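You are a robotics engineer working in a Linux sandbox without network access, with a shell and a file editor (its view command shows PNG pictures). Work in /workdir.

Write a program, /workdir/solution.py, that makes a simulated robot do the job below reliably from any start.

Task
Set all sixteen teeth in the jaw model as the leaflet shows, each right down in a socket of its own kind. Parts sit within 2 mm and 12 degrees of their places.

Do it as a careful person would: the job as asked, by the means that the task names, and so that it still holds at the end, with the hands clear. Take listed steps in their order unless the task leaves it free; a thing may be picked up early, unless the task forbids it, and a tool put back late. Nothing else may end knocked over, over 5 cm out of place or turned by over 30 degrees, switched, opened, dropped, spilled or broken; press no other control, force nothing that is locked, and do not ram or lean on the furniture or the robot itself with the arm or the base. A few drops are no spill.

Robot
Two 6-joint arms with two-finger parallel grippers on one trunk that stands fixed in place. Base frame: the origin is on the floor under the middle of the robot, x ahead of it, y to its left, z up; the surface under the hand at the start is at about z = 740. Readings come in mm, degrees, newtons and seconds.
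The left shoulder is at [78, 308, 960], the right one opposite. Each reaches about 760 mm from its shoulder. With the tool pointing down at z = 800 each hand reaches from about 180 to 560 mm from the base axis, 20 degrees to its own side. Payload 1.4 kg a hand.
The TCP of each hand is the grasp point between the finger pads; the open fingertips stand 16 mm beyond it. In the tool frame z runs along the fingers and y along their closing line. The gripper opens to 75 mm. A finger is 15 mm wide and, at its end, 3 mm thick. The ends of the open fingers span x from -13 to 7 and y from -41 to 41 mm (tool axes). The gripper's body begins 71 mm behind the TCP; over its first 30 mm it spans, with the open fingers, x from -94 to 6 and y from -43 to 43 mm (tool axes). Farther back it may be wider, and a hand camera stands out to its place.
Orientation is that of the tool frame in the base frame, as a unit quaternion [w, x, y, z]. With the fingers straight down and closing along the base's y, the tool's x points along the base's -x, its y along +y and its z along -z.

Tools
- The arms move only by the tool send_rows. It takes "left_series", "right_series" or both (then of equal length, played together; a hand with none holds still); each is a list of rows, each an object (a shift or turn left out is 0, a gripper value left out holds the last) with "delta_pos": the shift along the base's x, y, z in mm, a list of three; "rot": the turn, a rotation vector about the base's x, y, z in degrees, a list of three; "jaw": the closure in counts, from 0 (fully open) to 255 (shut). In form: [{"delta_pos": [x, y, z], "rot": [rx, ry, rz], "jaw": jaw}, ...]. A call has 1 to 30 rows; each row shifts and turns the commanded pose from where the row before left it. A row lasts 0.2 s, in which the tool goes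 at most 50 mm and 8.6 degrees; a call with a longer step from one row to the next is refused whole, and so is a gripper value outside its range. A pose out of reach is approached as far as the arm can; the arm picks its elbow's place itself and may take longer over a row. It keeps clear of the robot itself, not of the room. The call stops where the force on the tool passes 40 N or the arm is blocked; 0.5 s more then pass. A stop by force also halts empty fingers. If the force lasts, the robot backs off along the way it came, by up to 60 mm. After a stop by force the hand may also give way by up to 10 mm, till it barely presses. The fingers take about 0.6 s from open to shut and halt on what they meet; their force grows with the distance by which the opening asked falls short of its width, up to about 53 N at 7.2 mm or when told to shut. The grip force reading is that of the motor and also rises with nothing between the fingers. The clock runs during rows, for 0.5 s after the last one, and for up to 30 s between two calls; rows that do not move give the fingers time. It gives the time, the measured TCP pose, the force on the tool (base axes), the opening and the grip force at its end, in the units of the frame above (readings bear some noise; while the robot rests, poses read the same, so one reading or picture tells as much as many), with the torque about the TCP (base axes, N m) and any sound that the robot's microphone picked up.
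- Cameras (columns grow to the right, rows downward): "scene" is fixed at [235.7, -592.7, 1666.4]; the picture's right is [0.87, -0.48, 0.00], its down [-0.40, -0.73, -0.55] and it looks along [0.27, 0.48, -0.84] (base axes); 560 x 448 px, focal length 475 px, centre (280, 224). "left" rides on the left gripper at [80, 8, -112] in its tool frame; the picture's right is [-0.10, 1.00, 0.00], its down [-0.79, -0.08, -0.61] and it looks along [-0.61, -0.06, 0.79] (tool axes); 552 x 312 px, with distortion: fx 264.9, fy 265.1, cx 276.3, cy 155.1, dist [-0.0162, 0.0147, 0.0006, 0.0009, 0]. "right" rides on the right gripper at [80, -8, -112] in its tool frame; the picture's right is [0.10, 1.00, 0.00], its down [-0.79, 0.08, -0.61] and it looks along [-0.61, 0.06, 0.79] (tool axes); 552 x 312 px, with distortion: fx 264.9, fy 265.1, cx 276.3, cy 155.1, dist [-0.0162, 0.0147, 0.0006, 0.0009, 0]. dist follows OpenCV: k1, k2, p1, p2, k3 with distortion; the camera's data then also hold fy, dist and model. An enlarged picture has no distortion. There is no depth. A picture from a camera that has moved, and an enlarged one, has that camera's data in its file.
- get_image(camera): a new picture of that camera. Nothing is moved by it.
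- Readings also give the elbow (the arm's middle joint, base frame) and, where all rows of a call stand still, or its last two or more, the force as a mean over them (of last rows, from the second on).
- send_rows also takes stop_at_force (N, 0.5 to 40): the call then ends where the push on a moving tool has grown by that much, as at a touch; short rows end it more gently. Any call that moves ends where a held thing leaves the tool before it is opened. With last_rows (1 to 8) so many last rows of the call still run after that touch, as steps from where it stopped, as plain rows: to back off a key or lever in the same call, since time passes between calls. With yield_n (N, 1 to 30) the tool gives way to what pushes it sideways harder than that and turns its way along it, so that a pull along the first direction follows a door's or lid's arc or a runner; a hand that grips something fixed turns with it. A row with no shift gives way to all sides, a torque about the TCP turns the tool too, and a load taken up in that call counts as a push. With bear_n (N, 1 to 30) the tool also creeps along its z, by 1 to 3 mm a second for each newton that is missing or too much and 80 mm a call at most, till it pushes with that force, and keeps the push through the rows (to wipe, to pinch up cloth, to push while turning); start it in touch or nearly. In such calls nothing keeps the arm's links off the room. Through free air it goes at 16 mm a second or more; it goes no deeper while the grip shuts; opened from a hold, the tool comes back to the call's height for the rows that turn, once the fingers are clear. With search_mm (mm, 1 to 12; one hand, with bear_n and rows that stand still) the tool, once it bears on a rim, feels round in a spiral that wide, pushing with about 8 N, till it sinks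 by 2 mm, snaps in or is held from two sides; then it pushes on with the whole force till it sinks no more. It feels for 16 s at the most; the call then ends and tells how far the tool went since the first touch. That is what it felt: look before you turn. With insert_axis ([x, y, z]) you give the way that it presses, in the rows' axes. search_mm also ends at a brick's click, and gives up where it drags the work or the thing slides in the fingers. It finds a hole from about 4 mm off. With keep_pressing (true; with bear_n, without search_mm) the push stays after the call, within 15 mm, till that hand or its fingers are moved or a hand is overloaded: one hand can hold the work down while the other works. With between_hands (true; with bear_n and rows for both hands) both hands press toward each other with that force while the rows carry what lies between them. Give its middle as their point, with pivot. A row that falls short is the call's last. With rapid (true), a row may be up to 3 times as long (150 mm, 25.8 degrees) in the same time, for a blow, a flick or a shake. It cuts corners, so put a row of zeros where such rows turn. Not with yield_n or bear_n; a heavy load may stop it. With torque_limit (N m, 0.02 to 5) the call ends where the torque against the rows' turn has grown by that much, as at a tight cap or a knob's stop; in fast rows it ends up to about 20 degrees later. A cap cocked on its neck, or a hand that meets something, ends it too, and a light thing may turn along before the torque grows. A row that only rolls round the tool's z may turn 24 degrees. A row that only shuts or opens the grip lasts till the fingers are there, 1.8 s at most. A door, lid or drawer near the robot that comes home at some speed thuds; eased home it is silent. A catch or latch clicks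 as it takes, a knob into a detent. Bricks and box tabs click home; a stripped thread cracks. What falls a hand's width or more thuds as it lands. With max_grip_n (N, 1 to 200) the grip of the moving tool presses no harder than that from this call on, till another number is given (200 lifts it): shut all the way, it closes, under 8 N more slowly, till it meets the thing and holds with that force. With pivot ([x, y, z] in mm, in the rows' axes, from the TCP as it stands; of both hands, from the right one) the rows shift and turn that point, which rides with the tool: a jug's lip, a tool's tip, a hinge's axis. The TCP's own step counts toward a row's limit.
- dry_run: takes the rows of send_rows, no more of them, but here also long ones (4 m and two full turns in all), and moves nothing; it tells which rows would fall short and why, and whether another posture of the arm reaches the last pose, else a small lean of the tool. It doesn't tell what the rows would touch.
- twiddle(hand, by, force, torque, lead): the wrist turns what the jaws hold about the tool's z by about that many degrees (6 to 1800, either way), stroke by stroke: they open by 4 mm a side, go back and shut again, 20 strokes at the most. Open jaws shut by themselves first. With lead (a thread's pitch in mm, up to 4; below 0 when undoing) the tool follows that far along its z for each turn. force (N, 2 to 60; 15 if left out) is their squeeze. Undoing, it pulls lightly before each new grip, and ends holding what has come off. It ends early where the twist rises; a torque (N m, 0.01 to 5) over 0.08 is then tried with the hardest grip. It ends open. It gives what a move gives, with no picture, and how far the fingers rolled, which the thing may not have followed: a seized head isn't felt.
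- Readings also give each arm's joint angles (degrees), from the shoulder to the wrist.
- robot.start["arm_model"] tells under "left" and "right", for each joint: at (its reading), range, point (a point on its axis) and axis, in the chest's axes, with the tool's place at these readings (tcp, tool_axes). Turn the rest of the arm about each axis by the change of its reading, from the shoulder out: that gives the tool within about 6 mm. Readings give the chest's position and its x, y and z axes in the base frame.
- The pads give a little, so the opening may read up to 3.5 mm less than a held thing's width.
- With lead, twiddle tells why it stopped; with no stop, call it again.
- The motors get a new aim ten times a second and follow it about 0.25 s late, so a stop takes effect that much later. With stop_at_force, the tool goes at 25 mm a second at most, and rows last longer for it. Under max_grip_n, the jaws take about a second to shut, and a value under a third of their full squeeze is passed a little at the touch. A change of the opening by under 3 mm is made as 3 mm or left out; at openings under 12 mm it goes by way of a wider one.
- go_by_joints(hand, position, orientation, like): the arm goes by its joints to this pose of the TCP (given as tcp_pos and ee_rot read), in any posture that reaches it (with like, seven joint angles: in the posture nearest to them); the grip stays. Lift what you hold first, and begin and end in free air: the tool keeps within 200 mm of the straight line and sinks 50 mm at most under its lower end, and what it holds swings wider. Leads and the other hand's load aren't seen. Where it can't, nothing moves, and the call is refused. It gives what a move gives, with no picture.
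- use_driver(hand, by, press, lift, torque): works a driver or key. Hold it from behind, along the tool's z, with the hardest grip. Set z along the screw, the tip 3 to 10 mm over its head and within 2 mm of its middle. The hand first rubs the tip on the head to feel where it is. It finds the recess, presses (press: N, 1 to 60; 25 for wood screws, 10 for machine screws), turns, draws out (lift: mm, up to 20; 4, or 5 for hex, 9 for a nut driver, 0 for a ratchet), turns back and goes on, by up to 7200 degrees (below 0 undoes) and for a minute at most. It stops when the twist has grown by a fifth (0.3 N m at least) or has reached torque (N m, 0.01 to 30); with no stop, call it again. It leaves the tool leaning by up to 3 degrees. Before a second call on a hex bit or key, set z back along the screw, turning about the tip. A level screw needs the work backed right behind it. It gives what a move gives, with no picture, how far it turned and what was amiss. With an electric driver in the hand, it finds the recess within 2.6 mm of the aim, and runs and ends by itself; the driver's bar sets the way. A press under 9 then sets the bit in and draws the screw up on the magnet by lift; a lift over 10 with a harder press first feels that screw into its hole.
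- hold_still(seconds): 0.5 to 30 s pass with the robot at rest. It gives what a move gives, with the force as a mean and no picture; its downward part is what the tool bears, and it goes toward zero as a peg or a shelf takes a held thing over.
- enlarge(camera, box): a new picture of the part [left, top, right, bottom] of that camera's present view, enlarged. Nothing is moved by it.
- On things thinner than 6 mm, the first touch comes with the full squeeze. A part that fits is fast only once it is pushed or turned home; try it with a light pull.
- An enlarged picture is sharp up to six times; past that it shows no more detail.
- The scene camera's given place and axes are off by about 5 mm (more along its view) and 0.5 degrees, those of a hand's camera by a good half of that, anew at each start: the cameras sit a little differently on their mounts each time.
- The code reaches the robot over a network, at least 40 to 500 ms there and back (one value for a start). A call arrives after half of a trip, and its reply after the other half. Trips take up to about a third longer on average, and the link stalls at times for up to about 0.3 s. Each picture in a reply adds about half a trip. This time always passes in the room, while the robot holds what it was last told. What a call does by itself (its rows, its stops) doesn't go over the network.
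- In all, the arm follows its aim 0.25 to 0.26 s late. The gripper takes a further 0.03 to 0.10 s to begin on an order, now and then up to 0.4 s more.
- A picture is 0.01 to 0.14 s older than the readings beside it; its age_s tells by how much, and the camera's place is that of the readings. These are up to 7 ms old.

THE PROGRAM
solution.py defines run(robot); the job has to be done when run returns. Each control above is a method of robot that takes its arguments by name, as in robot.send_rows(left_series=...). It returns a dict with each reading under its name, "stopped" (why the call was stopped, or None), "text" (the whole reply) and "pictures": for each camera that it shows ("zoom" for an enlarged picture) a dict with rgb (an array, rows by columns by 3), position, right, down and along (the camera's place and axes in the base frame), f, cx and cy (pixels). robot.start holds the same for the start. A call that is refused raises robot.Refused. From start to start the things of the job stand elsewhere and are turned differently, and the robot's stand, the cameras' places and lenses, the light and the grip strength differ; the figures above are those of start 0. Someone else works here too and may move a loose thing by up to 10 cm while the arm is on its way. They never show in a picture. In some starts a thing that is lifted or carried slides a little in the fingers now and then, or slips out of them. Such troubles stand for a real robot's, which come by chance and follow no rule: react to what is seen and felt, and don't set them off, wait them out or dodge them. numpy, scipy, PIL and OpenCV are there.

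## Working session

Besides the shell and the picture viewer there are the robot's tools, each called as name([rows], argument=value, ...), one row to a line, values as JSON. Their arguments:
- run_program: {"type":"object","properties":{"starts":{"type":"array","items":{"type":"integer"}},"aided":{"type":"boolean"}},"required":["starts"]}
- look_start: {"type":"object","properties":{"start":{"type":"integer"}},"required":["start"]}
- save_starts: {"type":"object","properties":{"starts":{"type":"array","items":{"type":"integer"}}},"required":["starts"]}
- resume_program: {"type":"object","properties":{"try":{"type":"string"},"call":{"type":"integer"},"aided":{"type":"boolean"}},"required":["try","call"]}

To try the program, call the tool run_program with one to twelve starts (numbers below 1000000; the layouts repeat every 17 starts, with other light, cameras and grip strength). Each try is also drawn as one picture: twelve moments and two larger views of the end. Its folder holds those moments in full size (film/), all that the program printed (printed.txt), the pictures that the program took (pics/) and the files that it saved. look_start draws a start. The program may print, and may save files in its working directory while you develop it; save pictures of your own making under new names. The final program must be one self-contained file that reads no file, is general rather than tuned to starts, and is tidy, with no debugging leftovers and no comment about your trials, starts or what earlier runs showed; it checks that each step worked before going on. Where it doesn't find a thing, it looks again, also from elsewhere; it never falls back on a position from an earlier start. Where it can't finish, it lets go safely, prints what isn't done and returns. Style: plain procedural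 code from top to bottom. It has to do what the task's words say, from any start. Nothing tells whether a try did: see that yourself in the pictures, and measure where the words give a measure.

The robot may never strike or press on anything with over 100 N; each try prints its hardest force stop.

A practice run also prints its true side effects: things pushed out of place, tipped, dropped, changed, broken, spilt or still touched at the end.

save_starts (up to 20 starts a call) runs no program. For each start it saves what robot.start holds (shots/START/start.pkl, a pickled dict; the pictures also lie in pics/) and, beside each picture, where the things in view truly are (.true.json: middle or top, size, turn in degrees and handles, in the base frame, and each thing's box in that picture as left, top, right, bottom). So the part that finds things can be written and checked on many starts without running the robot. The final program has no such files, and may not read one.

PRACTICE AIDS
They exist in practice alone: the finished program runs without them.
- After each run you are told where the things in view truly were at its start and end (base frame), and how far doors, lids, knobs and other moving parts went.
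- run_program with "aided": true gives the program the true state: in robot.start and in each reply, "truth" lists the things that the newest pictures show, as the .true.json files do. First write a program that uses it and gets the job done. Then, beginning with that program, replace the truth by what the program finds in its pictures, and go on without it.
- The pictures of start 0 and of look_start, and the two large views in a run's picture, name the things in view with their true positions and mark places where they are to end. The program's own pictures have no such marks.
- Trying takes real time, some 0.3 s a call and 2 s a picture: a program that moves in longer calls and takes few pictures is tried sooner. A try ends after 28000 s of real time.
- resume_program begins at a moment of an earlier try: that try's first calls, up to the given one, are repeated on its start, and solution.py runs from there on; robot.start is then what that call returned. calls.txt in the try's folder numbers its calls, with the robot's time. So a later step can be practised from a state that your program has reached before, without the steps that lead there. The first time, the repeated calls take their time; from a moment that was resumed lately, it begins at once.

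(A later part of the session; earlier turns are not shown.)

```bash
cd /workdir; cat src/a_model.py src/b_see.py
```

```text
"""Set sixteen teeth from two trays into the jaw model, in the order of the leaflet."""
import itertools
from types import SimpleNamespace

import cv2
import numpy as np
from scipy.optimize import linear_sum_assignment
from scipy.spatial.transform import Rotation

# ---------------------------------------------------------------- the things (mm, degrees)

ORDER = ('wisdom tooth', 'molar', 'premolar', 'canine', 'incisor')
WISDOM, MOLAR, PREMOLAR, CANINE, INCISOR = ORDER
TABLE_Z, BASE_Z, TRAY_Z, GUM_Z = LEVELS = 740.0, 753.0, 776.0, 802.0

# A tooth's frame: origin in the middle of its neck, x along the row of teeth, z up.
# A crown is a stack of rounded rectangles: height, half size in x, half size in y.
CROWN = {
    WISDOM: [(0, 10.8, 11.5), (2.5, 12.6, 12.5), (7, 13.5, 13.6), (11.5, 13.5, 13.4),
             (15.5, 12.8, 12.8), (18.5, 9.6, 9.7), (20, 6, 7.3)],
    MOLAR: [(0, 13.8, 13.3), (3, 16, 14.7), (7.5, 16.9, 15.6), (12.5, 17, 15.3),
            (16.5, 16.3, 14.9), (20, 13, 11.9), (22, 8.6, 7.4)],
    PREMOLAR: [(0, 7.1, 10.7), (3.5, 9.8, 11.9), (8.5, 10.7, 12.6), (14, 10.7, 12.5),
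               (19, 9, 12), (23, 3.3, 9), (25, 0.3, 5.6)],
    CANINE: [(0, 7.1, 9.4), (4.5, 9.1, 10.7), (11.5, 10.5, 11), (17.5, 10.6, 9.7),
             (24.5, 8.1, 6.4), (29.5, 4.5, 3.4), (33, 0.8, 0.7)],
    INCISOR: [(0, 5.6, 7.7), (3.5, 6.4, 8.6), (9.5, 7.3, 9), (15.5, 7.9, 7.3),
              (21.5, 8.1, 4.3), (26, 8.1, 2.4), (28, 6.8, 0.5)],
}
SQUARENESS = {WISDOM: 3.2, MOLAR: 3.2, PREMOLAR: 2.8, CANINE: 2.5, INCISOR: 2.5}
ROOT = 27.7   # length; it tapers from the neck to a flat tip of these half sizes
TIP = {WISDOM: (5.1, 5.3), MOLAR: (7.2, 7), PREMOLAR: (3.3, 5), CANINE: (3.5, 4.5), INCISOR: (2.4, 3.4)}
MOUTH = {WISDOM: (11.8, 12.5), MOLAR: (14.6, 14.1), PREMOLAR: (7.95, 11.6), CANINE: (8, 10.4), INCISOR: (6.5, 8.65)}

# One half of the jaw; origin between the front sockets, x to the back: kind, x, y, turn.
SOCKETS = [(INCISOR, 0.0, 10.5, 82.4), (INCISOR, 5.7, 30.6, 64.0), (CANINE, 20.3, 48.5, 37.8),
           (PREMOLAR, 41.5, 61.2, 26.4), (PREMOLAR, 63.5, 70.8, 19.8), (MOLAR, 92.7, 79.7, 15.7),
           (MOLAR, 128.5, 89.0, 13.2), (WISDOM, 161.1, 96.4, 12.4)]
TRAY_HALF = (116, 66)
TRAY_HOLES = [(x, y) for y in (-33, 33) for x in (-87, -29, 29, 87)]
TRAYS = ('tray 1', 'tray 2')

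# ---------------------------------------------------------------- the robot

SIDE = {'left': 1, 'right': -1}
WRIST = np.array([-44, 0, -166.3])   # in the tool's frame
UPPER_ARM, FOREARM, ELBOW_BEND, WRIST_LINK = 264.0, 252.2, 13.77, 74.0
LIMITS = np.array([(-147, -87, 3, -87.5, 3, -117.5), (172, 117, 174, 87.5, 177, 117.5)])
# As the elbow straightens through these readings, the shift between the read and the true tool fades by these shares.
ELBOWS, FADE = np.array([62, 47, 38, 26]), np.array([0.2, 0.5, 0.3])
PLAY = np.array([0.1, 0.03, 0, 0, 0, 0])   # how far each joint trails its reading after a move
# A finger's sections: tool z, x of its back edge, thickness. Its front edge is at x = 7.
FINGER = np.array([(16, -6, 3), (6, -13, 4), (0, -19, 5), (-15, -33, 10), (-33, -52, 19), (-44, -72, 27), (-52, -90, 33)])
SQUEEZE = 1.4   # by this much the opening reads less than a held tooth's width
# Corners of a fingertip: tool x, distance outward from the pad, tool z.
FINGERTIP = np.array([(5.9, 0, 15.1), (-4.6, 0, 15.7), (6.6, 1, 15.6), (6.5, 2.9, 15.8), (-6, 1, 16),
                      (7, 0, -8), (6.8, 6.5, -8), (-24.7, 0, -8.2)])


# ---------------------------------------------------------------- geometry

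def turn(vector):
    return cv2.Rodrigues(np.radians(np.asarray(vector, float)))[0]


def turn_of(rotation):
    return np.degrees(cv2.Rodrigues(np.ascontiguousarray(rotation))[0].ravel())


def pose(place=(0, 0, 0), rotation=np.eye(3)):
    result = np.eye(4)
    result[:3, :3], result[:3, 3] = rotation, place
    return result


def nudge(values):
    """The pose of a shift and a turn, six numbers."""
    return pose(values[:3], turn(values[3:]))


def flat(x, y, z, yaw):
    return pose((x, y, z), turn([0, 0, yaw]))


def inverse(frame):
    return pose(-frame[:3, 3] @ frame[:3, :3], frame[:3, :3].T)


def carry(frame, points):
    return np.asarray(points, float) @ frame[:3, :3].T + frame[:3, 3]


def raised(frame, height):
    return pose((0, 0, height)) @ frame


def pointing(yaw, pitch, roll=0):
    """Fingers down, then leant away from the camera by pitch and sideways by roll."""
    return turn([0, 0, yaw]) @ turn([0, -pitch, 0]) @ turn([roll, 0, 0]) @ np.diag([-1.0, 1, -1])


def rings(sections, power=2.8):
    """Points round a stack of rounded rectangles."""
    angle = np.linspace(0, 2 * np.pi, 24, endpoint=False)
    c, s = np.cos(angle), np.sin(angle)
    radius = (abs(c) ** power + abs(s) ** power) ** (-1 / power)
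    return np.concatenate([np.stack([a * radius * c, b * radius * s, z + 0 * c], 1) for z, a, b in sections])


def crown_points(kind):
    return rings(CROWN[kind], SQUARENESS[kind])


def root_points(kind, length=ROOT):
    neck = np.array(CROWN[kind][0])
    return rings([neck, neck + (np.array([-ROOT, *TIP[kind]]) - neck) * length / ROOT], 2.4)


def tooth_points(kind):
    return np.vstack([crown_points(kind), root_points(kind)])


def width(kind, axis):
    """Across the row of teeth (axis 0) or along it (axis 1)."""
    return 2 * max(section[2 - axis] for section in CROWN[kind])


# ---------------------------------------------------------------- kinematics

def forward(hand, q):
    """The tool's pose at these joint angles."""
    side = SIDE[hand]
    lean = np.radians([q[1], q[1] + q[2] - ELBOW_BEND, q[1] + q[2] + q[3]])
    links = np.array([UPPER_ARM, FOREARM, WRIST_LINK])
    swing = turn([0, 0, -side * q[0]])
    wrist = np.array([60, side * 300, 960]) + swing @ [20 + links @ np.sin(lean), 0, links @ np.cos(lean)]
    rotation = (swing @ turn([0, np.degrees(lean[2]) - 180, 0]) @ turn([side * (q[4] - 90), 0, 0])
                @ turn([0, 0, side * q[5]]) @ np.diag([-1.0, 1, -1]))
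    return pose(wrist - rotation @ WRIST, rotation)


def joints(hand, frame):
    """Joint angles for one pose or an array of poses, and the reach that is left over."""
    side, rotation = SIDE[hand], frame[..., :3, :3]
    wrist = frame[..., :3, 3] + rotation @ WRIST - [60, side * 300, 960]
    swing = np.arctan2(wrist[..., 1], wrist[..., 0])
    c, s = np.cos(swing)[..., None], np.sin(swing)[..., None]
    out = c * rotation[..., 0, :] + s * rotation[..., 1, :]
    across = c * rotation[..., 1, :] - s * rotation[..., 0, :]
    up = rotation[..., 2, :]
    lean = np.arctan2(out[..., 2], up[..., 2]) % (2 * np.pi)
    r = np.hypot(wrist[..., 0], wrist[..., 1]) - 20 - WRIST_LINK * np.sin(lean)
    z = wrist[..., 2] - WRIST_LINK * np.cos(lean)
    bend = np.arccos(np.clip((r * r + z * z - UPPER_ARM ** 2 - FOREARM ** 2) / (2 * UPPER_ARM * FOREARM), -1, 1))
    upper = np.arctan2(r, z) - np.arctan2(FOREARM * np.sin(bend), UPPER_ARM + FOREARM * np.cos(bend))
    axis = np.sin(lean)[..., None] * up - np.cos(lean)[..., None] * out
    q = np.stack([-side * swing, upper, bend, lean - upper - bend, side * np.arcsin(np.clip(across[..., 2], -1, 1)),
                  -side * np.arctan2(axis[..., 1], -axis[..., 0])], -1)
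    return np.degrees(q) + [0, 0, ELBOW_BEND, -ELBOW_BEND, 90, 0], UPPER_ARM + FOREARM - np.hypot(r, z)


# ---------------------------------------------------------------- what is believed
# One Kalman filter holds all that is uncertain: each arm's joint errors, base and camera mount,
# the scene camera's place, the places of jaw and trays, and the pose of one tooth, held or lying loose.

SPREAD = {'scene': [6, 6, 6, 0.5, 0.5, 0.5], 'tooth': [1, 1, 1, 1, 1, 1]}
for _name in ('jaw',) + TRAYS:
    SPREAD[_name] = [15, 15, 0.5, 4]
for _name in SIDE:
    SPREAD[_name + ' joints'] = [1.2, 1.5, 1.5, 3, 2.5, 2.5]
    SPREAD[_name + ' base'] = [10, 8, 6, 0.3, 0.3, 0.3]
    SPREAD[_name + ' camera'] = [4, 4, 5, 0.3, 0.3, 0.3]
for _name in SIDE:
    SPREAD[_name + ' stretch'] = [3, 3, 2] * len(FADE)
_ends = np.cumsum([len(spread) for spread in SPREAD.values()])
SLOT = {name: np.arange(end - len(SPREAD[name]), end) for name, end in zip(SPREAD, _ends)}

W = SimpleNamespace()   # the robot, the belief and the state of the job


def believe(name, values, spread):
    """Forget what was known of this part of the belief and start from these values."""
    slot = SLOT[name]
    W.x[slot] = values
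    W.cov[slot, :] = W.cov[:, slot] = 0
    W.cov[slot, slot] = np.square(spread)


def drift(name, variance):
    W.cov[SLOT[name], SLOT[name]] += variance


def stretch(hand, q, x):
    """The further shift of the tool with the elbow nearly straight."""
    stages = np.clip((q[..., 2:3] - ELBOWS[:-1]) / np.diff(ELBOWS), 0, 1)
    return stages @ (x[SLOT[hand + ' stretch']].reshape(-1, 3) - np.outer(FADE, x[SLOT[hand + ' base'][:3]]))


def true_tool(hand, q, x):
    return pose(stretch(hand, q, x)) @ nudge(x[SLOT[hand + ' base']]) @ forward(hand, q + x[SLOT[hand + ' joints']])


def read_joints(hand, frames, rounds=12):
    """The readings at which the tool truly is at these poses, and the reach left over."""
    base, aim = inverse(nudge(W.x[SLOT[hand + ' base']])), frames.copy()
    for _ in range(rounds):
        q, spare = joints(hand, base @ aim)
        q -= W.x[SLOT[hand + ' joints']]
        aim[..., :3, 3] += 0.8 * (frames[..., :3, 3] - stretch(hand, q, W.x) - aim[..., :3, 3])
    return q + W.play[hand], spare


def thing(name, x=None):
    """The pose of jaw, tray or loose tooth in the room; of a held tooth, in the tool's frame."""
    values = (W.x if x is None else x)[SLOT[name]]
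    return W.tooth @ nudge(values) if name == 'tooth' else flat(*values)


def seat(hole):
    return thing(hole.body) @ hole.frame


def camera_pose(shot, x):
    if shot.camera == 'scene':
        return shot.frame @ nudge(x[SLOT['scene']])
    return true_tool(shot.camera, shot.q, x) @ W.mount[shot.camera] @ nudge(x[SLOT[shot.camera + ' camera']])


def in_camera(shot, body, x):
    """A body's pose in the frame of the camera that took the shot."""
    if body in ('tool', 'held'):
        tool = inverse(W.mount[shot.camera] @ nudge(x[SLOT[shot.camera + ' camera']]))
        return tool if body == 'tool' else tool @ thing('tooth', x)
    return inverse(camera_pose(shot, x)) @ thing(body, x)


# ---------------------------------------------------------------- pictures

def picture_pose(picture):
    u, _, v = np.linalg.svd(np.array([picture['right'], picture['down'], picture['along']]).T)
    return pose(picture['position'], u @ v)


def grey_gains(rgb):
    """Channel gains that take out a camera's colour cast and exposure."""
    pixels = rgb.reshape(-1, 3).astype(np.float32)
    pixels = pixels[(pixels.min(1) > 70) & (pixels.max(1) < 245) & (pixels.max(1) < 1.3 * pixels.min(1))]
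    cast = np.median(pixels / pixels.mean(1, keepdims=True), 0)
    return (1 / cast).astype(np.float32)


def develop(camera, picture, gap):
    """A shot: the camera's data and, for each look, an image that is high on what has that look."""
    rgb = cv2.GaussianBlur(picture['rgb'].astype(np.float32) * W.gains[camera], (0, 0), 0.7)
    r, g, b = rgb.transpose(2, 0, 1)
    low, high = rgb.min(2), rgb.max(2)
    shot = SimpleNamespace(camera=camera, frame=picture_pose(picture), f=picture['f'], gap=gap, rgb=rgb,
                           centre=np.array([picture['cx'], picture['cy']]), size=np.array(r.shape[::-1]))
    tan = (g - b > 0.2 * (r + 10)) & (r > 60)
    shot.looks = {'crown': 2 * low - high + 0.5 * np.minimum(r - b, 0),
                  'root': 2 * (g - b) + 0.3 * g,
                  'socket': np.where((r > 1.12 * g) | (g > 150), -g, np.nan),
                  'hole': np.where(b > r, -b, np.nan),
                  'finger': -g,
                  'any': np.dstack([g, b, 3 * (b - r)]),
                  'gum': np.clip((r - np.maximum(g, b)) / 25, 0, 1) * np.clip((g - 60) / 40, 0, 1) * ~tan,
                  'bare root': tan,
                  'tan': np.clip((g - b) / (r + 10), 0, 0.25),
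                  'tray': np.clip((b - r) / (b + 20) / 0.2, 0, 1) * np.clip((b - 50) / 40, 0, 1)}
    if camera != 'scene':
        shot.q = joints(camera, shot.frame @ inverse(W.mount[camera]))[0] - W.play[camera]
        travel = np.abs(shot.q - W.last_q.get(camera, shot.q)).max()
        drift(camera + ' joints', 0.06 ** 2 + 0.2 ** 2 * min(travel / 40, 1))
        drift(camera + ' stretch', (shot.q[2] < ELBOWS[0]) * (0.2 ** 2 + min(travel / 20, 1)))
        W.last_q[camera] = shot.q
    return shot


def pixels(shot, points):
    return points[:, :2] / np.maximum(points[:, 2:], 1) * shot.f + shot.centre


def sample(image, uv):
    uv = uv.astype(np.float32) - 0.5
    return cv2.remap(image, uv[..., 0], uv[..., 1], cv2.INTER_LINEAR, borderValue=(np.nan,) * 3)


# ---------------------------------------------------------------- fitting outlines
# A part is a convex set of points on a body, with a look (or None, if it only hides others).

def part(body, points, look, hole=None):
    return SimpleNamespace(body=body, points=points, look=look, hole=hole)


def hole_part(hole, kind, full):
    if full:
        return part(hole.body, carry(hole.frame, crown_points(kind)), 'crown', hole)
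    return part(hole.body, carry(hole.frame, rings([(0, *MOUTH[kind])])), 'socket' if hole.body == 'jaw' else 'hole', hole)


def rim_part(tray):
    return part(tray, np.array([(x * TRAY_HALF[0], y * TRAY_HALF[1], 0.0) for x in (1, -1) for y in (1, -1)]), 'any')


def wall_part(hole):
    """The block of gum or tray round a hole."""
    a, b = np.add(MOUTH[hole.kind], 6) if hole.body == 'jaw' else np.divide(TRAY_HALF, (4, 2))
    return part(hole.body, carry(hole.frame, list(itertools.product((-a, a), (-b, b), (0, TABLE_Z - TRAY_Z)))), None)


def tooth_parts(body, kind, root=ROOT):
    return [part(body, crown_points(kind), 'crown')] + [part(body, root_points(kind, root), 'root')] * (root > 0)


def cover(parts):
    return [part(p.body, p.points, None) for p in parts]


def body_parts(body):
    if body == 'tooth':
        crowns = [hole_part(hole, hole.kind, True) for hole in W.holes if hole.full]
        return tooth_parts(body, W.loose.kind, W.loose.root) + cover(crowns) + W.loose.walls
    parts = [hole_part(hole, hole.kind, hole.full) for hole in W.holes if hole.body == body]
    return parts if body == 'jaw' else parts + [rim_part(body)]


def hand_parts(shot, look=None):
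    """The fingers and the gripper's body, as a hand's own camera sees them."""
    if shot.camera == 'scene':
        return []
    shank = [(x, y, z) for z, back, thick in [(-6, -24, 7), *FINGER[3:]] for x in (back, 7) for y in (0, thick)]
    parts = [part('tool', np.array(list(itertools.product((-94, 8), (-75, 75), (-55, -85))), float), None)]
    for side in (1, -1):
        for points, its_look in ((shank, None), (FINGERTIP, look)):
            parts.append(part('tool', (np.array(points) + [0, shot.gap / 2, 0]) * [1, side, 1], its_look))
    return parts


def outlines(shot, parts, x):
    """For each part, points along what can be seen of its outline, with their pixels and outward normals."""
    frames = {body: in_camera(shot, body, x) for body in {p.body for p in parts}}
    seen = [carry(frames[p.body], p.points) for p in parts]
    hidden = np.zeros(shot.size[::-1], np.uint8)
    result = []
    depth = [np.linalg.norm(points.mean(0)) + 1000 * ((p.look == 'any') - (p.body == 'held')) for p, points in zip(parts, seen)]
    for i in np.argsort(depth):
        if seen[i][:, 2].min() < 15:
            continue
        corners = pixels(shot, seen[i])
        hull = cv2.convexHull(corners.astype(np.float32), returnPoints=False).ravel()
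        if parts[i].look:
            hull = np.append(hull, hull[0])
            sides = np.diff(corners[hull], axis=0)
            lengths = np.linalg.norm(sides, axis=1) + 1e-9
            along = np.append(0, np.cumsum(lengths))
            scale = shot.f / seen[i][:, 2].mean()
            at = np.arange(0.3, along[-1], max(1.5 * scale, 2))
            points = np.stack([np.interp(at, along, column) for column in parts[i].points[hull].T], 1)
            normal = (sides[:, ::-1] * [1, -1] / lengths[:, None])[np.searchsorted(along, at) - 1]
            uv = pixels(shot, carry(frames[parts[i].body], points))
            free = ((uv > 3) & (uv < shot.size - 3)).all(1)
            free[free] = hidden[uv[free, 1].astype(int), uv[free, 0].astype(int)] == 0
            if free.any():
                result.append(SimpleNamespace(part=parts[i], points=points[free], uv=uv[free], normal=normal[free],
                                              scale=scale, share=free.mean()))
        border = [np.round(np.clip(corners[hull], -5000, 5000)).astype(np.int32)]
        cv2.fillPoly(hidden, border, 1)
        cv2.polylines(hidden, border, True, 1, 2)
    return result


def find_edges(shot, line, reach):
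    """How many pixels outside each outline point the picture shows an edge; nan where it shows none."""
    reach = max(reach * line.scale, 2.0)
    steps, half = np.linspace(-reach, reach, 41), max(1.0, reach / 6)
    inner, outer = (sample(shot.looks[line.part.look], line.uv[:, None] + line.normal[:, None] * (steps + d)[:, None])
                    for d in (-half, half))
    contrast = np.nan_to_num(inner - outer)
    if contrast.ndim == 3:
        contrast = np.abs(contrast).max(2)
    best = (contrast * (1 - 0.4 * (steps / reach) ** 2)).argmax(1)
    good = (contrast[np.arange(len(best)), best] > 10) & (best > 0) & (best < 40)
    return np.where(good, steps[best], np.nan)


def agreement(shot, lines):
    """The share of the outline points at which the picture shows an edge, and their number."""
    hits = [np.abs(find_edges(shot, line, 2.5)) < max(0.7 * line.scale, 0.7) for line in lines]
    return (np.concatenate(hits).mean(), sum(map(len, hits))) if hits else (0.0, 0)


def evidence(shot, line, reach, frame, slopes, step):
    """Normal equations from one outline. It may be a little off as a whole: wider, or shifted."""
    offset = find_edges(shot, line, reach)
    good = np.isfinite(offset)
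    offset, normal, points = offset[good], line.normal[good], np.pad(line.points[good], ((0, 0), (0, 1)), constant_values=1)
    seen = points @ frame[:3].T
    outward = np.column_stack([normal, -(normal * seen[:, :2]).sum(1) / seen[:, 2]]) * shot.f / seen[:, 2:]
    slope = np.einsum('kij,mj,mi->mk', slopes[:, :3], points, outward)
    rows = np.column_stack([slope, np.hypot(0.15, 0.25 * line.scale) * np.column_stack([normal, np.full(len(normal), 1.5)])])
    weighted = rows.T / (0.4 ** 2 + (0.5 * line.scale) ** 2 + (offset * 3 / reach) ** 2)
    normals = weighted @ np.column_stack([rows, offset + slope @ step])
    normals[-3:, -4:-1] += np.eye(3)
    normals = normals[:-3] - normals[:-3, -4:-1] @ np.linalg.solve(normals[-3:, -4:-1], normals[-3:])
    return normals[:, :-4], normals[:, -1]


def fit(shot, parts, start=None, reaches=(5, 3.5, 2.5, 2, 1.5)):
    """The belief that brings the parts' outlines onto the picture's edges (iterated Kalman update)."""
    x = (W.x if start is None else start).copy()
    bodies = {p.body for p in parts if p.look}
    names = [body for body in bodies if body in SLOT] + ['tooth'] * ('held' in bodies)
    names += ['scene'] if shot.camera == 'scene' else [shot.camera + what for what in (' joints', ' base', ' stretch', ' camera')]
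    used, eye = np.concatenate([SLOT[name] for name in names]), np.eye(len(x))
    for reach in reaches:
        frames = {body: in_camera(shot, body, x) for body in bodies}
        slopes = {body: np.array([(in_camera(shot, body, x + 0.01 * eye[k]) - frames[body]) / 0.01 for k in used])
                  for body in bodies}
        information, pull = 0 * eye, 0 * x
        for line in outlines(shot, parts, x):
            more, towards = evidence(shot, line, reach, frames[line.part.body], slopes[line.part.body], (x - W.x)[used])
            information[np.ix_(used, used)] += more
            pull[used] += towards
        cov = np.linalg.solve(eye + W.cov @ information, W.cov)
        x = W.x + cov @ pull
    lines = outlines(shot, parts, x)
    share, count = agreement(shot, lines)
    return SimpleNamespace(x=x, cov=(cov + cov.T) / 2, lines=lines, share=share, count=count)


def best_fit(shot, parts, enough, tries=20):
    """A fit from the belief and, while none is good enough, from guesses round it."""
    best = None
    for attempt in range(tries):
        guess = W.random.multivariate_normal(W.x, 4 * W.cov, check_valid='ignore') if attempt else W.x
        result = fit(shot, parts, guess, (8, 5, 3.5, 2.5, 2, 1.5))
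        if best is None or result.share * result.count > best.share * best.count:
            best = result
        if best.share > enough:
            break
    return best


def accept(result):
    W.x, W.cov = result.x, result.cov


# ---------------------------------------------------------------- searching for jaw and trays

def top_view(shot, x, look, middle, half, z, step):
    """The picture as seen from above on the plane at height z; rows run along x, columns along y."""
    grid = np.arange(-half, half + 1, step)
    points = np.stack(np.meshgrid(middle[0] + grid, middle[1] + grid, [z], indexing='ij'), -1).reshape(-1, 3)
    uv = pixels(shot, carry(inverse(camera_pose(shot, x)), points)).reshape(len(grid), len(grid), 2)
    return np.nan_to_num(sample(shot.looks[look], uv))


def template(body, yaw, half, step, sharp):
    """High where the gum, or a tray's top, would show from above; low round about, and in the holes if the picture is sharp."""
    image = np.zeros((2 * int(half / step) + 1,) * 2, np.float32)

    def corners(points):
        return [np.round(carry(flat(0, 0, 0, yaw), points)[:, 1::-1] / step + len(image) // 2).astype(np.int32)]

    holes = [hole for hole in W.holes if hole.body == body]
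    if body == 'jaw':
        arch = corners(sorted((hole.frame[:3, 3] for hole in holes), key=lambda place: place[1]))
        cv2.polylines(image, arch, False, -0.5, int(64 / step))
        cv2.polylines(image, arch, False, 1, int(42 / step))
    else:
        for border, value in ((22, -0.7), (0, 1)):
            a, b = np.add(TRAY_HALF, border)
            cv2.fillPoly(image, corners([(a, b, 0), (-a, b, 0), (-a, -b, 0), (a, -b, 0)]), value)
    for hole in holes:
        shows = body != 'jaw' or sharp and not hole.full
        cv2.fillPoly(image, corners(carry(hole.frame, rings([(0, *MOUTH[hole.kind])]))), -1.5 if shows else 0.5)
    return image


def likeliest(shots, x, body, span, yaws, keep_off=()):
    """The belief x with the body put where one of the pictures most looks like it, within span of its place."""
    step, half = 3, 222 if body == 'jaw' else 165
    span, middle = step * int(span / step), x[SLOT[body]]
    scores = -np.inf
    for shot in shots:
        view = top_view(shot, x, 'gum' if body == 'jaw' else 'tray', middle, span + half, middle[2], step)
        patterns = [template(body, yaw, half, step, shot.camera != 'scene') for yaw in yaws]
        scores = np.maximum(scores, [cv2.matchTemplate(view, pattern, cv2.TM_CCORR) for pattern in patterns])
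    grid = np.arange(-span, span + 1, step)
    xs, ys = np.meshgrid(middle[0] + grid, middle[1] + grid, indexing='ij')
    for place, radius in keep_off:
        scores[:, np.hypot(xs - place[0], ys - place[1]) < radius] = -np.inf
    k, i, j = np.unravel_index(scores.argmax(), scores.shape)
    x = x.copy()
    x[SLOT[body]] = xs[i, j], ys[i, j], middle[2], yaws[k]
    return x


def lock_on(shot, body, parts, enough=0.85, tries=54):
    """Fit a body that may be centimetres from where it is believed, from many guesses."""
    best = None
    for attempt in range(tries):
        guess = W.random.multivariate_normal(W.x, W.cov, check_valid='ignore') if attempt > 1 else W.x
        if attempt % 3 != 1:
            guess = likeliest([shot], guess, body, 60, guess[SLOT[body]][3] + np.arange(-10, 11, 2.5))
            guess[SLOT[body][:2]] += W.random.normal(0, 3, 2)
        result = fit(shot, parts, guess, (9, 7, 5, 3.5, 2.5, 2, 1.5))
        if best is None or result.share * result.count > best.share * best.count:
            best = result
        if best.share > enough:
            break
    return best
```

```bash
cd /workdir; cat src/c_plan.py src/d_move.py
```

```text
# ---------------------------------------------------------------- room to move

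def hand_points(hand, gap):
    """Points on the underside of fingers, gripper and camera, each with the clearance it needs."""
    points = []
    for z in np.linspace(16, -52, 18):
        back, thick = (np.interp(-z, -FINGER[:, 0], FINGER[:, k]) for k in (1, 2))
        points += [(x, side * (gap / 2 + y), z, 1.5)
                   for x in np.linspace(back, 7, 4) for y in (0, thick / 2, thick) for side in (1, -1)]
    for y in np.linspace(-1, 1, 9):
        points += [(x, y * (gap / 2 + 33), -55, 4) for x in np.linspace(-94, 8, 8)]
        points += [(x, y * half, z, 4) for x in (-94, 8) for half, z in ((gap / 2 + 33, -68), (45, -88))]
    camera = np.array([83, 8 * SIDE[hand], -112])
    for angle, y in itertools.product(np.radians(range(0, 360, 45)), np.linspace(-26, 26, 5)):
        points.append((*(camera + [16 * np.cos(angle), y, 16 * np.sin(angle)]), 5))
    points += [(x, x * camera[1] / 83, -110, 4) for x in (10, 30, 50)]
    return np.array(points)


def swept_points(hand):
    points = hand_points(hand, max(W.gap[hand], 40))
    if W.held and W.held.hand == hand:
        points = np.vstack([points, np.pad(carry(thing('tooth'), root_points(W.held.kind)), ((0, 0), (0, 1)))])
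    return points


def height_map(but=None):
    """The height of whatever stands on the table, in cells of 1 mm from x = 0, y = -900."""
    blocks = []

    def block(frame, x0, x1, y0, y1, top):
        blocks.append((top, carry(frame, [(x0, y0, 0), (x1, y0, 0), (x1, y1, 0), (x0, y1, 0)])))

    jaw = thing('jaw')
    block(jaw, -40, 220, -132, 132, BASE_Z)
    for distance, height in ((250, 60), (270, 160), (305, 280)):   # the leaflet leans back behind the jaw
        block(jaw, distance, 600, -900, 900, TABLE_Z + height)
    for side in (1, -1):
        block(jaw, 186, 236, side * 88, side * 128, GUM_Z + 30)
        block(jaw, 145, 600, side * 485, side * 900, TABLE_Z + 280)   # the bench beyond the work counts as taken
    for tray in TRAYS:
        block(thing(tray), -TRAY_HALF[0] - 2, TRAY_HALF[0] + 2, -TRAY_HALF[1] - 2, TRAY_HALF[1] + 2, TRAY_Z)
    for hole in W.holes:
        frame = seat(hole)
        if hole.body == 'jaw':
            a, b = np.add(MOUTH[hole.kind], 9)
            block(frame, -a, a, -b, b, GUM_Z)
        if hole.full and hole is not but:
            for (_, a0, b0), (z, a1, b1) in zip(CROWN[hole.kind], CROWN[hole.kind][1:]):
                blocks.append((frame[2, 3] + z, carry(frame, rings([(0, max(a0, a1) + 1, max(b0, b1) + 1)]))))
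    if W.loose and W.loose is not but:
        points = carry(thing('tooth'), tooth_points(W.loose.kind))
        blocks.append((points[:, 2].max(), cv2.convexHull(points[:, :2].astype(np.float32))[:, 0]))
    heights = np.full((1100, 1800), TABLE_Z, np.float32)
    for top, corners in sorted(blocks, key=lambda item: item[0]):
        cv2.fillPoly(heights, [np.round(corners[:, 1::-1] + [900, 0]).astype(np.int32)], float(top))
    return heights


def height_at(heights, points):
    return heights[np.clip(points[..., 0] + 0.5, 0, 1099).astype(int), np.clip(points[..., 1] + 900.5, 0, 1799).astype(int)]


def clearance(heights, frames, points):
    """For each tool pose, the least height by which the points clear things, beyond what they need."""
    at = points[:, :3] @ frames[:, :3, :3].transpose(0, 2, 1) + frames[:, None, :3, 3]
    return (at[..., 2] - points[:, 3] - height_at(heights, at)).min(1)


def tightness(room):
    """A cost that is small while there is room, steep once the margin is eaten into, and then infinite."""
    return np.where(room > -3, np.exp(-np.maximum(room, 0) / 4) - 8 * np.minimum(room, 0), np.inf)


def reach_cost(hand, frames, least=3):
    """The joints' limits hold for the readings and for the true angles alike."""
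    read, spare = read_joints(hand, frames, 5)
    angles = abs(np.array([read, joints(hand, frames)[0]]) - [0, 0, 0, 0, 90, 0]).max(0)
    return 1.5 * tightness(np.minimum(spare - least, ([80, 110, 135, 85, 78, 114] - angles).min(-1)))


def pose_cost(hand, frames, rise, heights, gap):
    """The cost of working at each tool pose, coming down to it from rise above; higher where a grip has failed."""
    cost = reach_cost(hand, frames) + reach_cost(hand, raised(frames, rise), 2) / 2
    for failed in W.failed:
        cost += 8 * (abs(frames - failed)[:, :3] < [0.4, 0.4, 0.4, 15]).all((1, 2))
    fine = np.isfinite(cost)
    if fine.any():
        points = hand_points(hand, gap)
        tips, rest = (clearance(heights, frames[fine], points[which]) for which in (points[:, 2] > -5, points[:, 2] <= -5))
        cost[fine] += tightness(np.where(tips > 0, rest, np.minimum(tips, rest)))
    return cost


# ---------------------------------------------------------------- choosing grips

HALF_TURN = flat(0, 0, 0, 180)
PAD = np.array([0.5, 0, 11])   # the spot between the pads that takes the crown
# A grip: across the tooth (0) or along the row (1), pitch, roll.
GRIPS = np.array(list(itertools.product((0, 1), range(-15, 67, 3), (0, -5, 5, -10, 10, -15, 15))))
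GRIP_HEIGHT = {WISDOM: (9, 10), MOLAR: (10, 11), PREMOLAR: (11, 12), CANINE: (10.5, 16), INCISOR: (9, 21.5)}
GRIP_COST = 1.5 * GRIPS[:, 0] + ((GRIPS[:, 1] - 15) / 40) ** 2 + 0.3 * abs(GRIPS[:, 2])
# A way to let go: height over the seat, lean, twist.
RELEASES = sorted(((0.12 * lift + 0.4 * lean + 0.15 * abs(twist), lift, lean, twist)
                   for lift in (4, 9, 13, 17) for lean in (0, 7) for twist in (0, -8, 8)))


def grip_poses(kind):
    """The tool's pose in the tooth's frame for every grip."""
    frames = []
    for axis, pitch, roll in GRIPS:
        rotation = pointing(90 * axis, pitch, roll)
        corners = np.array([(x, y * (width(kind, axis) / 2 + 8), 16) for x in (-6, 7) for y in (1, -1)])
        height = max(GRIP_HEIGHT[kind][axis], 2.5 - ((corners - PAD) @ rotation[2]).min())
        frames.append(pose([0, 0, height] - rotation @ PAD, rotation))
    return np.array(frames)


def pick_costs(hand, hole, grips):
    """For every grip on the tooth in this hole: its cost and the tooth's frame to use (it has two like sides)."""
    heights, costs = height_map(hole), np.zeros((2, len(grips)))
    for k, flip in enumerate((np.eye(4), HALF_TURN)):
        for axis in (0, 1):
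            own = GRIPS[:, 0] == axis
            costs[k, own] = pose_cost(hand, seat(hole) @ flip @ grips[own], 38, heights, width(hole.kind, axis) + 10)
    return costs.min(0), np.array([np.eye(4), HALF_TURN])[costs.argmin(0)]


def place_costs(hand, hole, grips, gap, heights):
    """For every grip: the cost of the best way to let go into this hole, and the tooth's pose in the hole's frame."""
    best, frames = np.full(len(grips), np.inf), np.tile(np.eye(4), (len(grips), 1, 1))
    across = abs(grips[:, 1, 1]) > abs(grips[:, 0, 1])
    for (base, lift, lean, twist), flip, axis in itertools.product(RELEASES, (0, 180), (0, 1)):
        todo = np.nonzero((best > base) & (across != axis))[0]
        if len(todo):
            tooth = flat(0, 0, 0, flip + twist) @ nudge([0, 0, 0, lean * axis, -lean * (1 - axis), 0]) @ pose((0, 0, lift))
            cost = base + pose_cost(hand, seat(hole) @ tooth @ grips[todo], 34 - lift, heights, gap[todo].max() + 6)
            better = cost < best[todo]
            best[todo[better]], frames[todo[better]] = cost[better], tooth
    return best, frames


def holes_of(kind, in_jaw, full):
    return [hole for hole in W.holes if hole.kind == kind and (hole.body == 'jaw') == in_jaw and hole.full == full]


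def best_move(kind, sources, targets):
    """The next move from a source to a target, such that the others still find one each. A loose tooth is the first source."""
    grips, heights = grip_poses(kind), height_map(W.loose)
    gap = np.array([width(kind, axis) for axis in GRIPS[:, 0]])
    table, moves = np.full((len(sources), len(targets)), 999.0), {}
    for hand in SIDE:
        picks = [pick_costs(hand, hole, grips) for hole in sources]
        some = np.nonzero(np.isfinite([cost for cost, _ in picks]).any(0))[0]
        for j, target in enumerate(targets):
            placing = place_costs(hand, target, grips[some], gap[some], heights)[0]
            for i, (picking, flips) in enumerate(picks):
                total = picking[some] + placing + GRIP_COST[some]
                if len(some) and total.min() < table[i, j]:
                    k = some[total.argmin()]
                    table[i, j] = total.min()
                    moves[i, j] = SimpleNamespace(hand=hand, source=sources[i], target=target, grip=flips[k] @ grips[k],
                                                  opening=gap[k] + 10, width=gap[k], cost=total.min())
    pairs = [pair for pair in zip(*linear_sum_assignment(table)) if pair in moves and (pair[0] == 0 or not W.loose)]
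    return min((moves[pair] for pair in pairs), key=lambda move: move.cost - 10 * move.target.frame[0, 3], default=None)


# Turns of the tool in the room for gripping a loose tooth anyhow, and for laying one down.
ATTITUDES = np.array(list(itertools.product(range(0, 360, 15), range(-30, 51, 10), (0, -15, 15, -30, 30))))
TURNS = np.array([pointing(*attitude) for attitude in ATTITUDES])


def laying_costs(hand, kind, tooth):
    """Tool poses that put a tooth, held so, on a free spot of the table, and their costs. Its root should face the arm."""
    heights, shoulder = height_map(W.loose), np.array([60, SIDE[hand] * 300, TABLE_Z])
    spots = np.array([(x, SIDE[hand] * y, TABLE_Z) for x in (325, 350) for y in range(0, 261, 20)])
    reach = np.linalg.norm(spots - shoulder, axis=1)
    room = cv2.distanceTransform((heights <= TABLE_Z).astype(np.uint8), cv2.DIST_L2, 3)
    beyond = height_at(room, spots + 50 * (spots - shoulder) / reach[:, None])
    spot = spots[np.argmin(3 * np.maximum(85 - beyond, 0) + abs(reach - 330) + abs(spots[:, 1]) / 4)]
    frames = np.array([pose(spot - rotation @ tooth[:3, 3], rotation) for rotation in TURNS[ATTITUDES[:, 2] == 0]])
    points = np.vstack([hand_points(hand, 40)[:24], np.pad(carry(tooth, tooth_points(kind)), ((0, 0), (0, 1)))])
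    frames[:, 2, 3] += 3 - clearance(np.full_like(heights, TABLE_Z), frames, points)
    axes = frames[:, :3, :3] @ tooth[:3, 2]
    askew = np.arccos(np.clip(axes @ (spot - shoulder) / np.linalg.norm(spot - shoulder), -1, 1))
    return frames, pose_cost(hand, frames, 60, heights, 50) + 4 * askew + 20 * (axes[:, 2] - 0.15) ** 2


def cheapest(moves, extras):
    """The move that costs least with its extra cost added, or None."""
    costs = [move.cost + min(extra, 999) if move else np.inf for move, extra in zip(moves, extras)]
    return moves[np.argmin(costs)] if moves else None


def fetching_move(loose, brush):
    """A grip on a loose tooth that is good enough to lay it down better. The fingers may come so many mm closer to walls."""
    frame, heights, moves = seat(loose), cv2.erode(height_map(loose), np.ones((2 * brush + 1,) * 2)), []
    points = carry(frame, tooth_points(loose.kind))
    lengthwise = (TURNS[:, :, 1] @ frame[:3, 2]) ** 2
    middles = frame[:3, 3] + np.outer(10 - 10 * lengthwise ** 2, frame[:3, 2])
    spans = np.einsum('kpi,ki->kp', points - middles[:, None], TURNS[:, :, 1])
    middles += TURNS[:, :, 1] * ((spans.max(1) + spans.min(1)) / 2)[:, None]
    openings = np.minimum(4 * np.ceil((np.ptp(spans, axis=1) + 8 + abs(ATTITUDES[:, 2]) / 4) / 4), 75)
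    base = 12 * lengthwise * (1 - lengthwise) + 3 * lengthwise + abs(ATTITUDES[:, 2]) / 8
    for hand, lift, opening in itertools.product(SIDE, (0, 3), np.unique(openings)):
        own = np.nonzero(openings == opening)[0]
        frames = np.array([pose(middles[k] + [0, 0, lift] - TURNS[k] @ PAD, TURNS[k]) for k in own])
        costs = base[own] + lift / 3 + pose_cost(hand, frames, 45, heights, opening)
        moves += [SimpleNamespace(hand=hand, source=loose, target=None, grip=inverse(frame) @ goal,
                                  opening=opening, width=None, cost=cost)
                  for goal, cost in zip(frames, costs) if np.isfinite(cost)]
    moves = sorted(moves, key=lambda move: move.cost)[:30]
    laying = [laying_costs(move.hand, loose.kind, inverse(move.grip))[1].min() for move in moves]
    return cheapest(moves, np.divide(laying, 2))


def plan(kind):
    """What to move next: a loose tooth first, and by way of a tray or the table where no grip leads to a socket."""
    waiting, sockets, spare = holes_of(kind, False, True), holes_of(kind, True, False), holes_of(kind, False, False)
    if not W.loose:
        return waiting and (best_move(kind, waiting, sockets) or best_move(kind, waiting, spare))
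    moves = [best_move(kind, [W.loose] + waiting, sockets), best_move(kind, [W.loose], spare),
             fetching_move(W.loose, 0) or fetching_move(W.loose, 3)]
    return cheapest(moves, (0, 6, 15 + 25 * W.times_laid))

# ---------------------------------------------------------------- moving

class Trouble(Exception):
    """A step has not worked."""


def note(reply):
    for hand in SIDE:
        w, *rest = reply[hand + '_ee_rot']
        W.read[hand] = pose(reply[hand + '_tcp_pos'], Rotation.from_quat([*rest, w]).as_matrix())
        q = joints(hand, W.read[hand])[0]
        W.play[hand] = np.clip(W.play[hand] + (q - W.q.get(hand, q)) / 2, -PLAY, PLAY)
        W.q[hand] = q
        W.gap[hand] = reply[hand + '_finger_gap']
    return reply


def tool(hand):
    """Where the tool truly is."""
    return true_tool(hand, W.q[hand] - W.play[hand], W.x)


def apart(a, b):
    """How far apart two poses are; a millimetre of height counts as 0.4 and a degree as 0.7."""
    return np.hypot(np.linalg.norm((a - b)[:3, 3] * [1, 1, 0.4]), 0.7 * np.linalg.norm(turn_of(a[:3, :3] @ b[:3, :3].T)))


def follow(hand, frames, pace=40):
    """Command these poses one after the other. False if the arm was stopped."""
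    rows = []
    for frame in frames:
        shift, spin = frame[:3, 3] - W.command[hand][:3, 3], turn_of(frame[:3, :3] @ W.command[hand][:3, :3].T)
        count = int(max(np.linalg.norm(shift) / pace, np.linalg.norm(spin) / 7)) + 1
        rows += [{'delta_pos': (shift / count).tolist(), 'rot': (spin / count).tolist()}] * count
        W.command[hand] = frame
    for first in range(0, len(rows), 30):
        reply = note(W.robot.send_rows(**{hand + '_series': rows[first:first + 30]}))
        stopped = reply['stopped'] or 'out of reach' in reply['text']
        dropped = W.held and W.held.hand == hand and (W.gap[hand] < 7 or 'left the tool' in reply['text'])
        if stopped or dropped:
            W.command[hand] = W.read[hand]
        if dropped:
            W.held, W.astray = None, tool(hand)[:3, 3]
            raise Trouble('the tooth slipped from the fingers')
        if stopped:
            return False
    return True


def steer(hand, *goals, pace=12):
    """Move the tool straight to each goal, with a lead for what the soft joints have lately lagged."""
    W.lag[hand] += 0.55 * (np.clip(joints(hand, W.command[hand])[0] - W.q[hand], -2, 2) - W.lag[hand])
    way = [read_joints(hand, within_reach(hand, goal))[0] + W.lag[hand] for goal in goals]
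    return follow(hand, [forward(hand, np.clip(q, *LIMITS)) for q in way], pace)


def settle(hand, goal, within=1.0, tries=4):
    """Steer to the goal until the soft joints have truly got there."""
    for _ in range(tries):
        if apart(tool(hand), goal) < within:
            break
        if not steer(hand, goal):
            raise Trouble('the hand met something')


def within_reach(hand, goal):
    """The goal, drawn back toward the shoulder as far as the arm needs."""
    for _ in range(5):
        missing = 2 - read_joints(hand, goal)[1]
        way = np.array([60, SIDE[hand] * 300]) - goal[:2, 3]
        goal = pose((*(max(missing, 0) * way / np.linalg.norm(way)), 0)) @ goal
    return goal


def route(hand, start, end):
    """A way through joint space from start to end, lifted at the shoulder as far as needed to clear everything."""
    heights, points = np.maximum(cv2.dilate(height_map(), np.ones((13, 13))), GUM_Z + 25), swept_points(hand)
    options = []
    for lift in (0, 4, 8, 12, 17, 23, 30):
        corners = [start, end]
        corners[1:1] = [q + [0, -lift, 0, np.clip(84 - q[3], 0, lift), 0, 0] for q in corners]
        legs = [np.linspace(a, b, int(np.max(abs(b - a) / [3, 3, 3, 5, 5, 5])) + 2)[1:] for a, b in zip(corners, corners[1:])]
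        frames = np.array([true_tool(hand, q, W.x) for q in np.linspace(corners[1], corners[2], 40)])
        room = clearance(heights, frames, points).min()
        options.append((room, np.vstack(legs if lift else legs[1:2])))
        if room > 15:
            break
    return max(options, key=lambda option: option[0])[1]


def travel(hand, goal=None, q=None):
    """Swing through free air to a pose of the tool, or to these joint readings."""
    if hand != W.active:
        other, W.active = W.active, hand
        if other:
            park(other)
    end = read_joints(hand, within_reach(hand, goal))[0] if q is None else q
    way, W.lag[hand] = route(hand, joints(hand, W.command[hand])[0], end), np.zeros(6)
    if not follow(hand, [forward(hand, np.clip(q, *LIMITS)) for q in way]):
        raise Trouble('the arm was stopped on its way')


def park(hand):
    end = joints(hand, pose((170, SIDE[hand] * 500, 1010), pointing(SIDE[hand] * 60, 0)))[0]
    follow(hand, [forward(hand, q) for q in route(hand, joints(hand, W.command[hand])[0], end)])


def set_gap(hand, gap):
    note(W.robot.send_rows(**{hand + '_series': [{'jaw': int(round(255 * (1 - min(gap, 75) / 75)))}]}))


def let_go(hand, rise):
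    """Open the fingers a little and draw them up."""
    set_gap(hand, W.gap[hand] + 7)
    W.held = None
    steer(hand, raised(tool(hand), rise), pace=8)


# ---------------------------------------------------------------- looking

WIDE, CLOSE = (0, 0, 552, 312), (104, 0, 448, 195)


def take(camera, box=None):
    if box is None:
        return develop(camera, W.robot.get_image(camera=camera)['pictures'][camera], 0)
    return develop(camera, W.robot.enlarge(camera=camera, box=list(box))['pictures']['zoom'], W.gap.get(camera, 0))


def view_pose(hand, point, distance, pitch=0, swing=0):
    """A tool pose whose camera has the point just above the fingertips in its picture."""
    radial = np.degrees(np.arctan2(point[1] - SIDE[hand] * 300, point[0] - 60))
    frames, costs = [], []
    for yaw, lean, further in itertools.product((0, -20, 20), range(-15, 60, 5), (0, -40, 40)):
        rotation = pointing(radial + swing + yaw, lean)
        camera = point - (distance + further) * rotation @ [-0.39, 0, 0.92]
        frames.append(pose(camera - rotation @ W.mount[hand][:3, 3], rotation))
        costs.append(abs(yaw) / 10 + abs(lean - pitch) / 5 + abs(further) / 20)
    frames = np.array(frames)
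    costs = costs + reach_cost(hand, frames, 10) + 999 * (clearance(height_map(), frames, hand_points(hand, 75)) < 40)
    return frames[costs.argmin()] if costs.min() < 999 else None


def look_at(hand, point, distance, pitch=0, swing=0):
    goal = view_pose(hand, np.asarray(point, float), distance, pitch, swing)
    if goal is None:
        raise Trouble('no view of the place')
    travel(hand, goal)
    return take(hand, WIDE)


def foreground(shot):
    """The fingers and what they hold."""
    holding = W.held and W.held.hand == shot.camera
    return hand_parts(shot) + (cover(tooth_parts('held', W.held.kind)) if holding else [])


def scene_parts(shot, body):
    return body_parts(body) + foreground(shot)


def refresh(shot, body, tries=20):
    """Correct the belief by what the shot shows of a body. False if the two do not match."""
    result = best_fit(shot, scene_parts(shot, body), 0.65, tries)
    matches = result.share >= (0.35 if body == W.checked else 0.5)   # just after a check from afar, a dim view will do
    if matches:
        accept(result)
    return matches


def track(hand, body, box):
    shot = take(hand, box)
    if not refresh(shot, body):
        W.unsure = body
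        raise Trouble('the ' + body + ' does not look as expected')
    return shot
```

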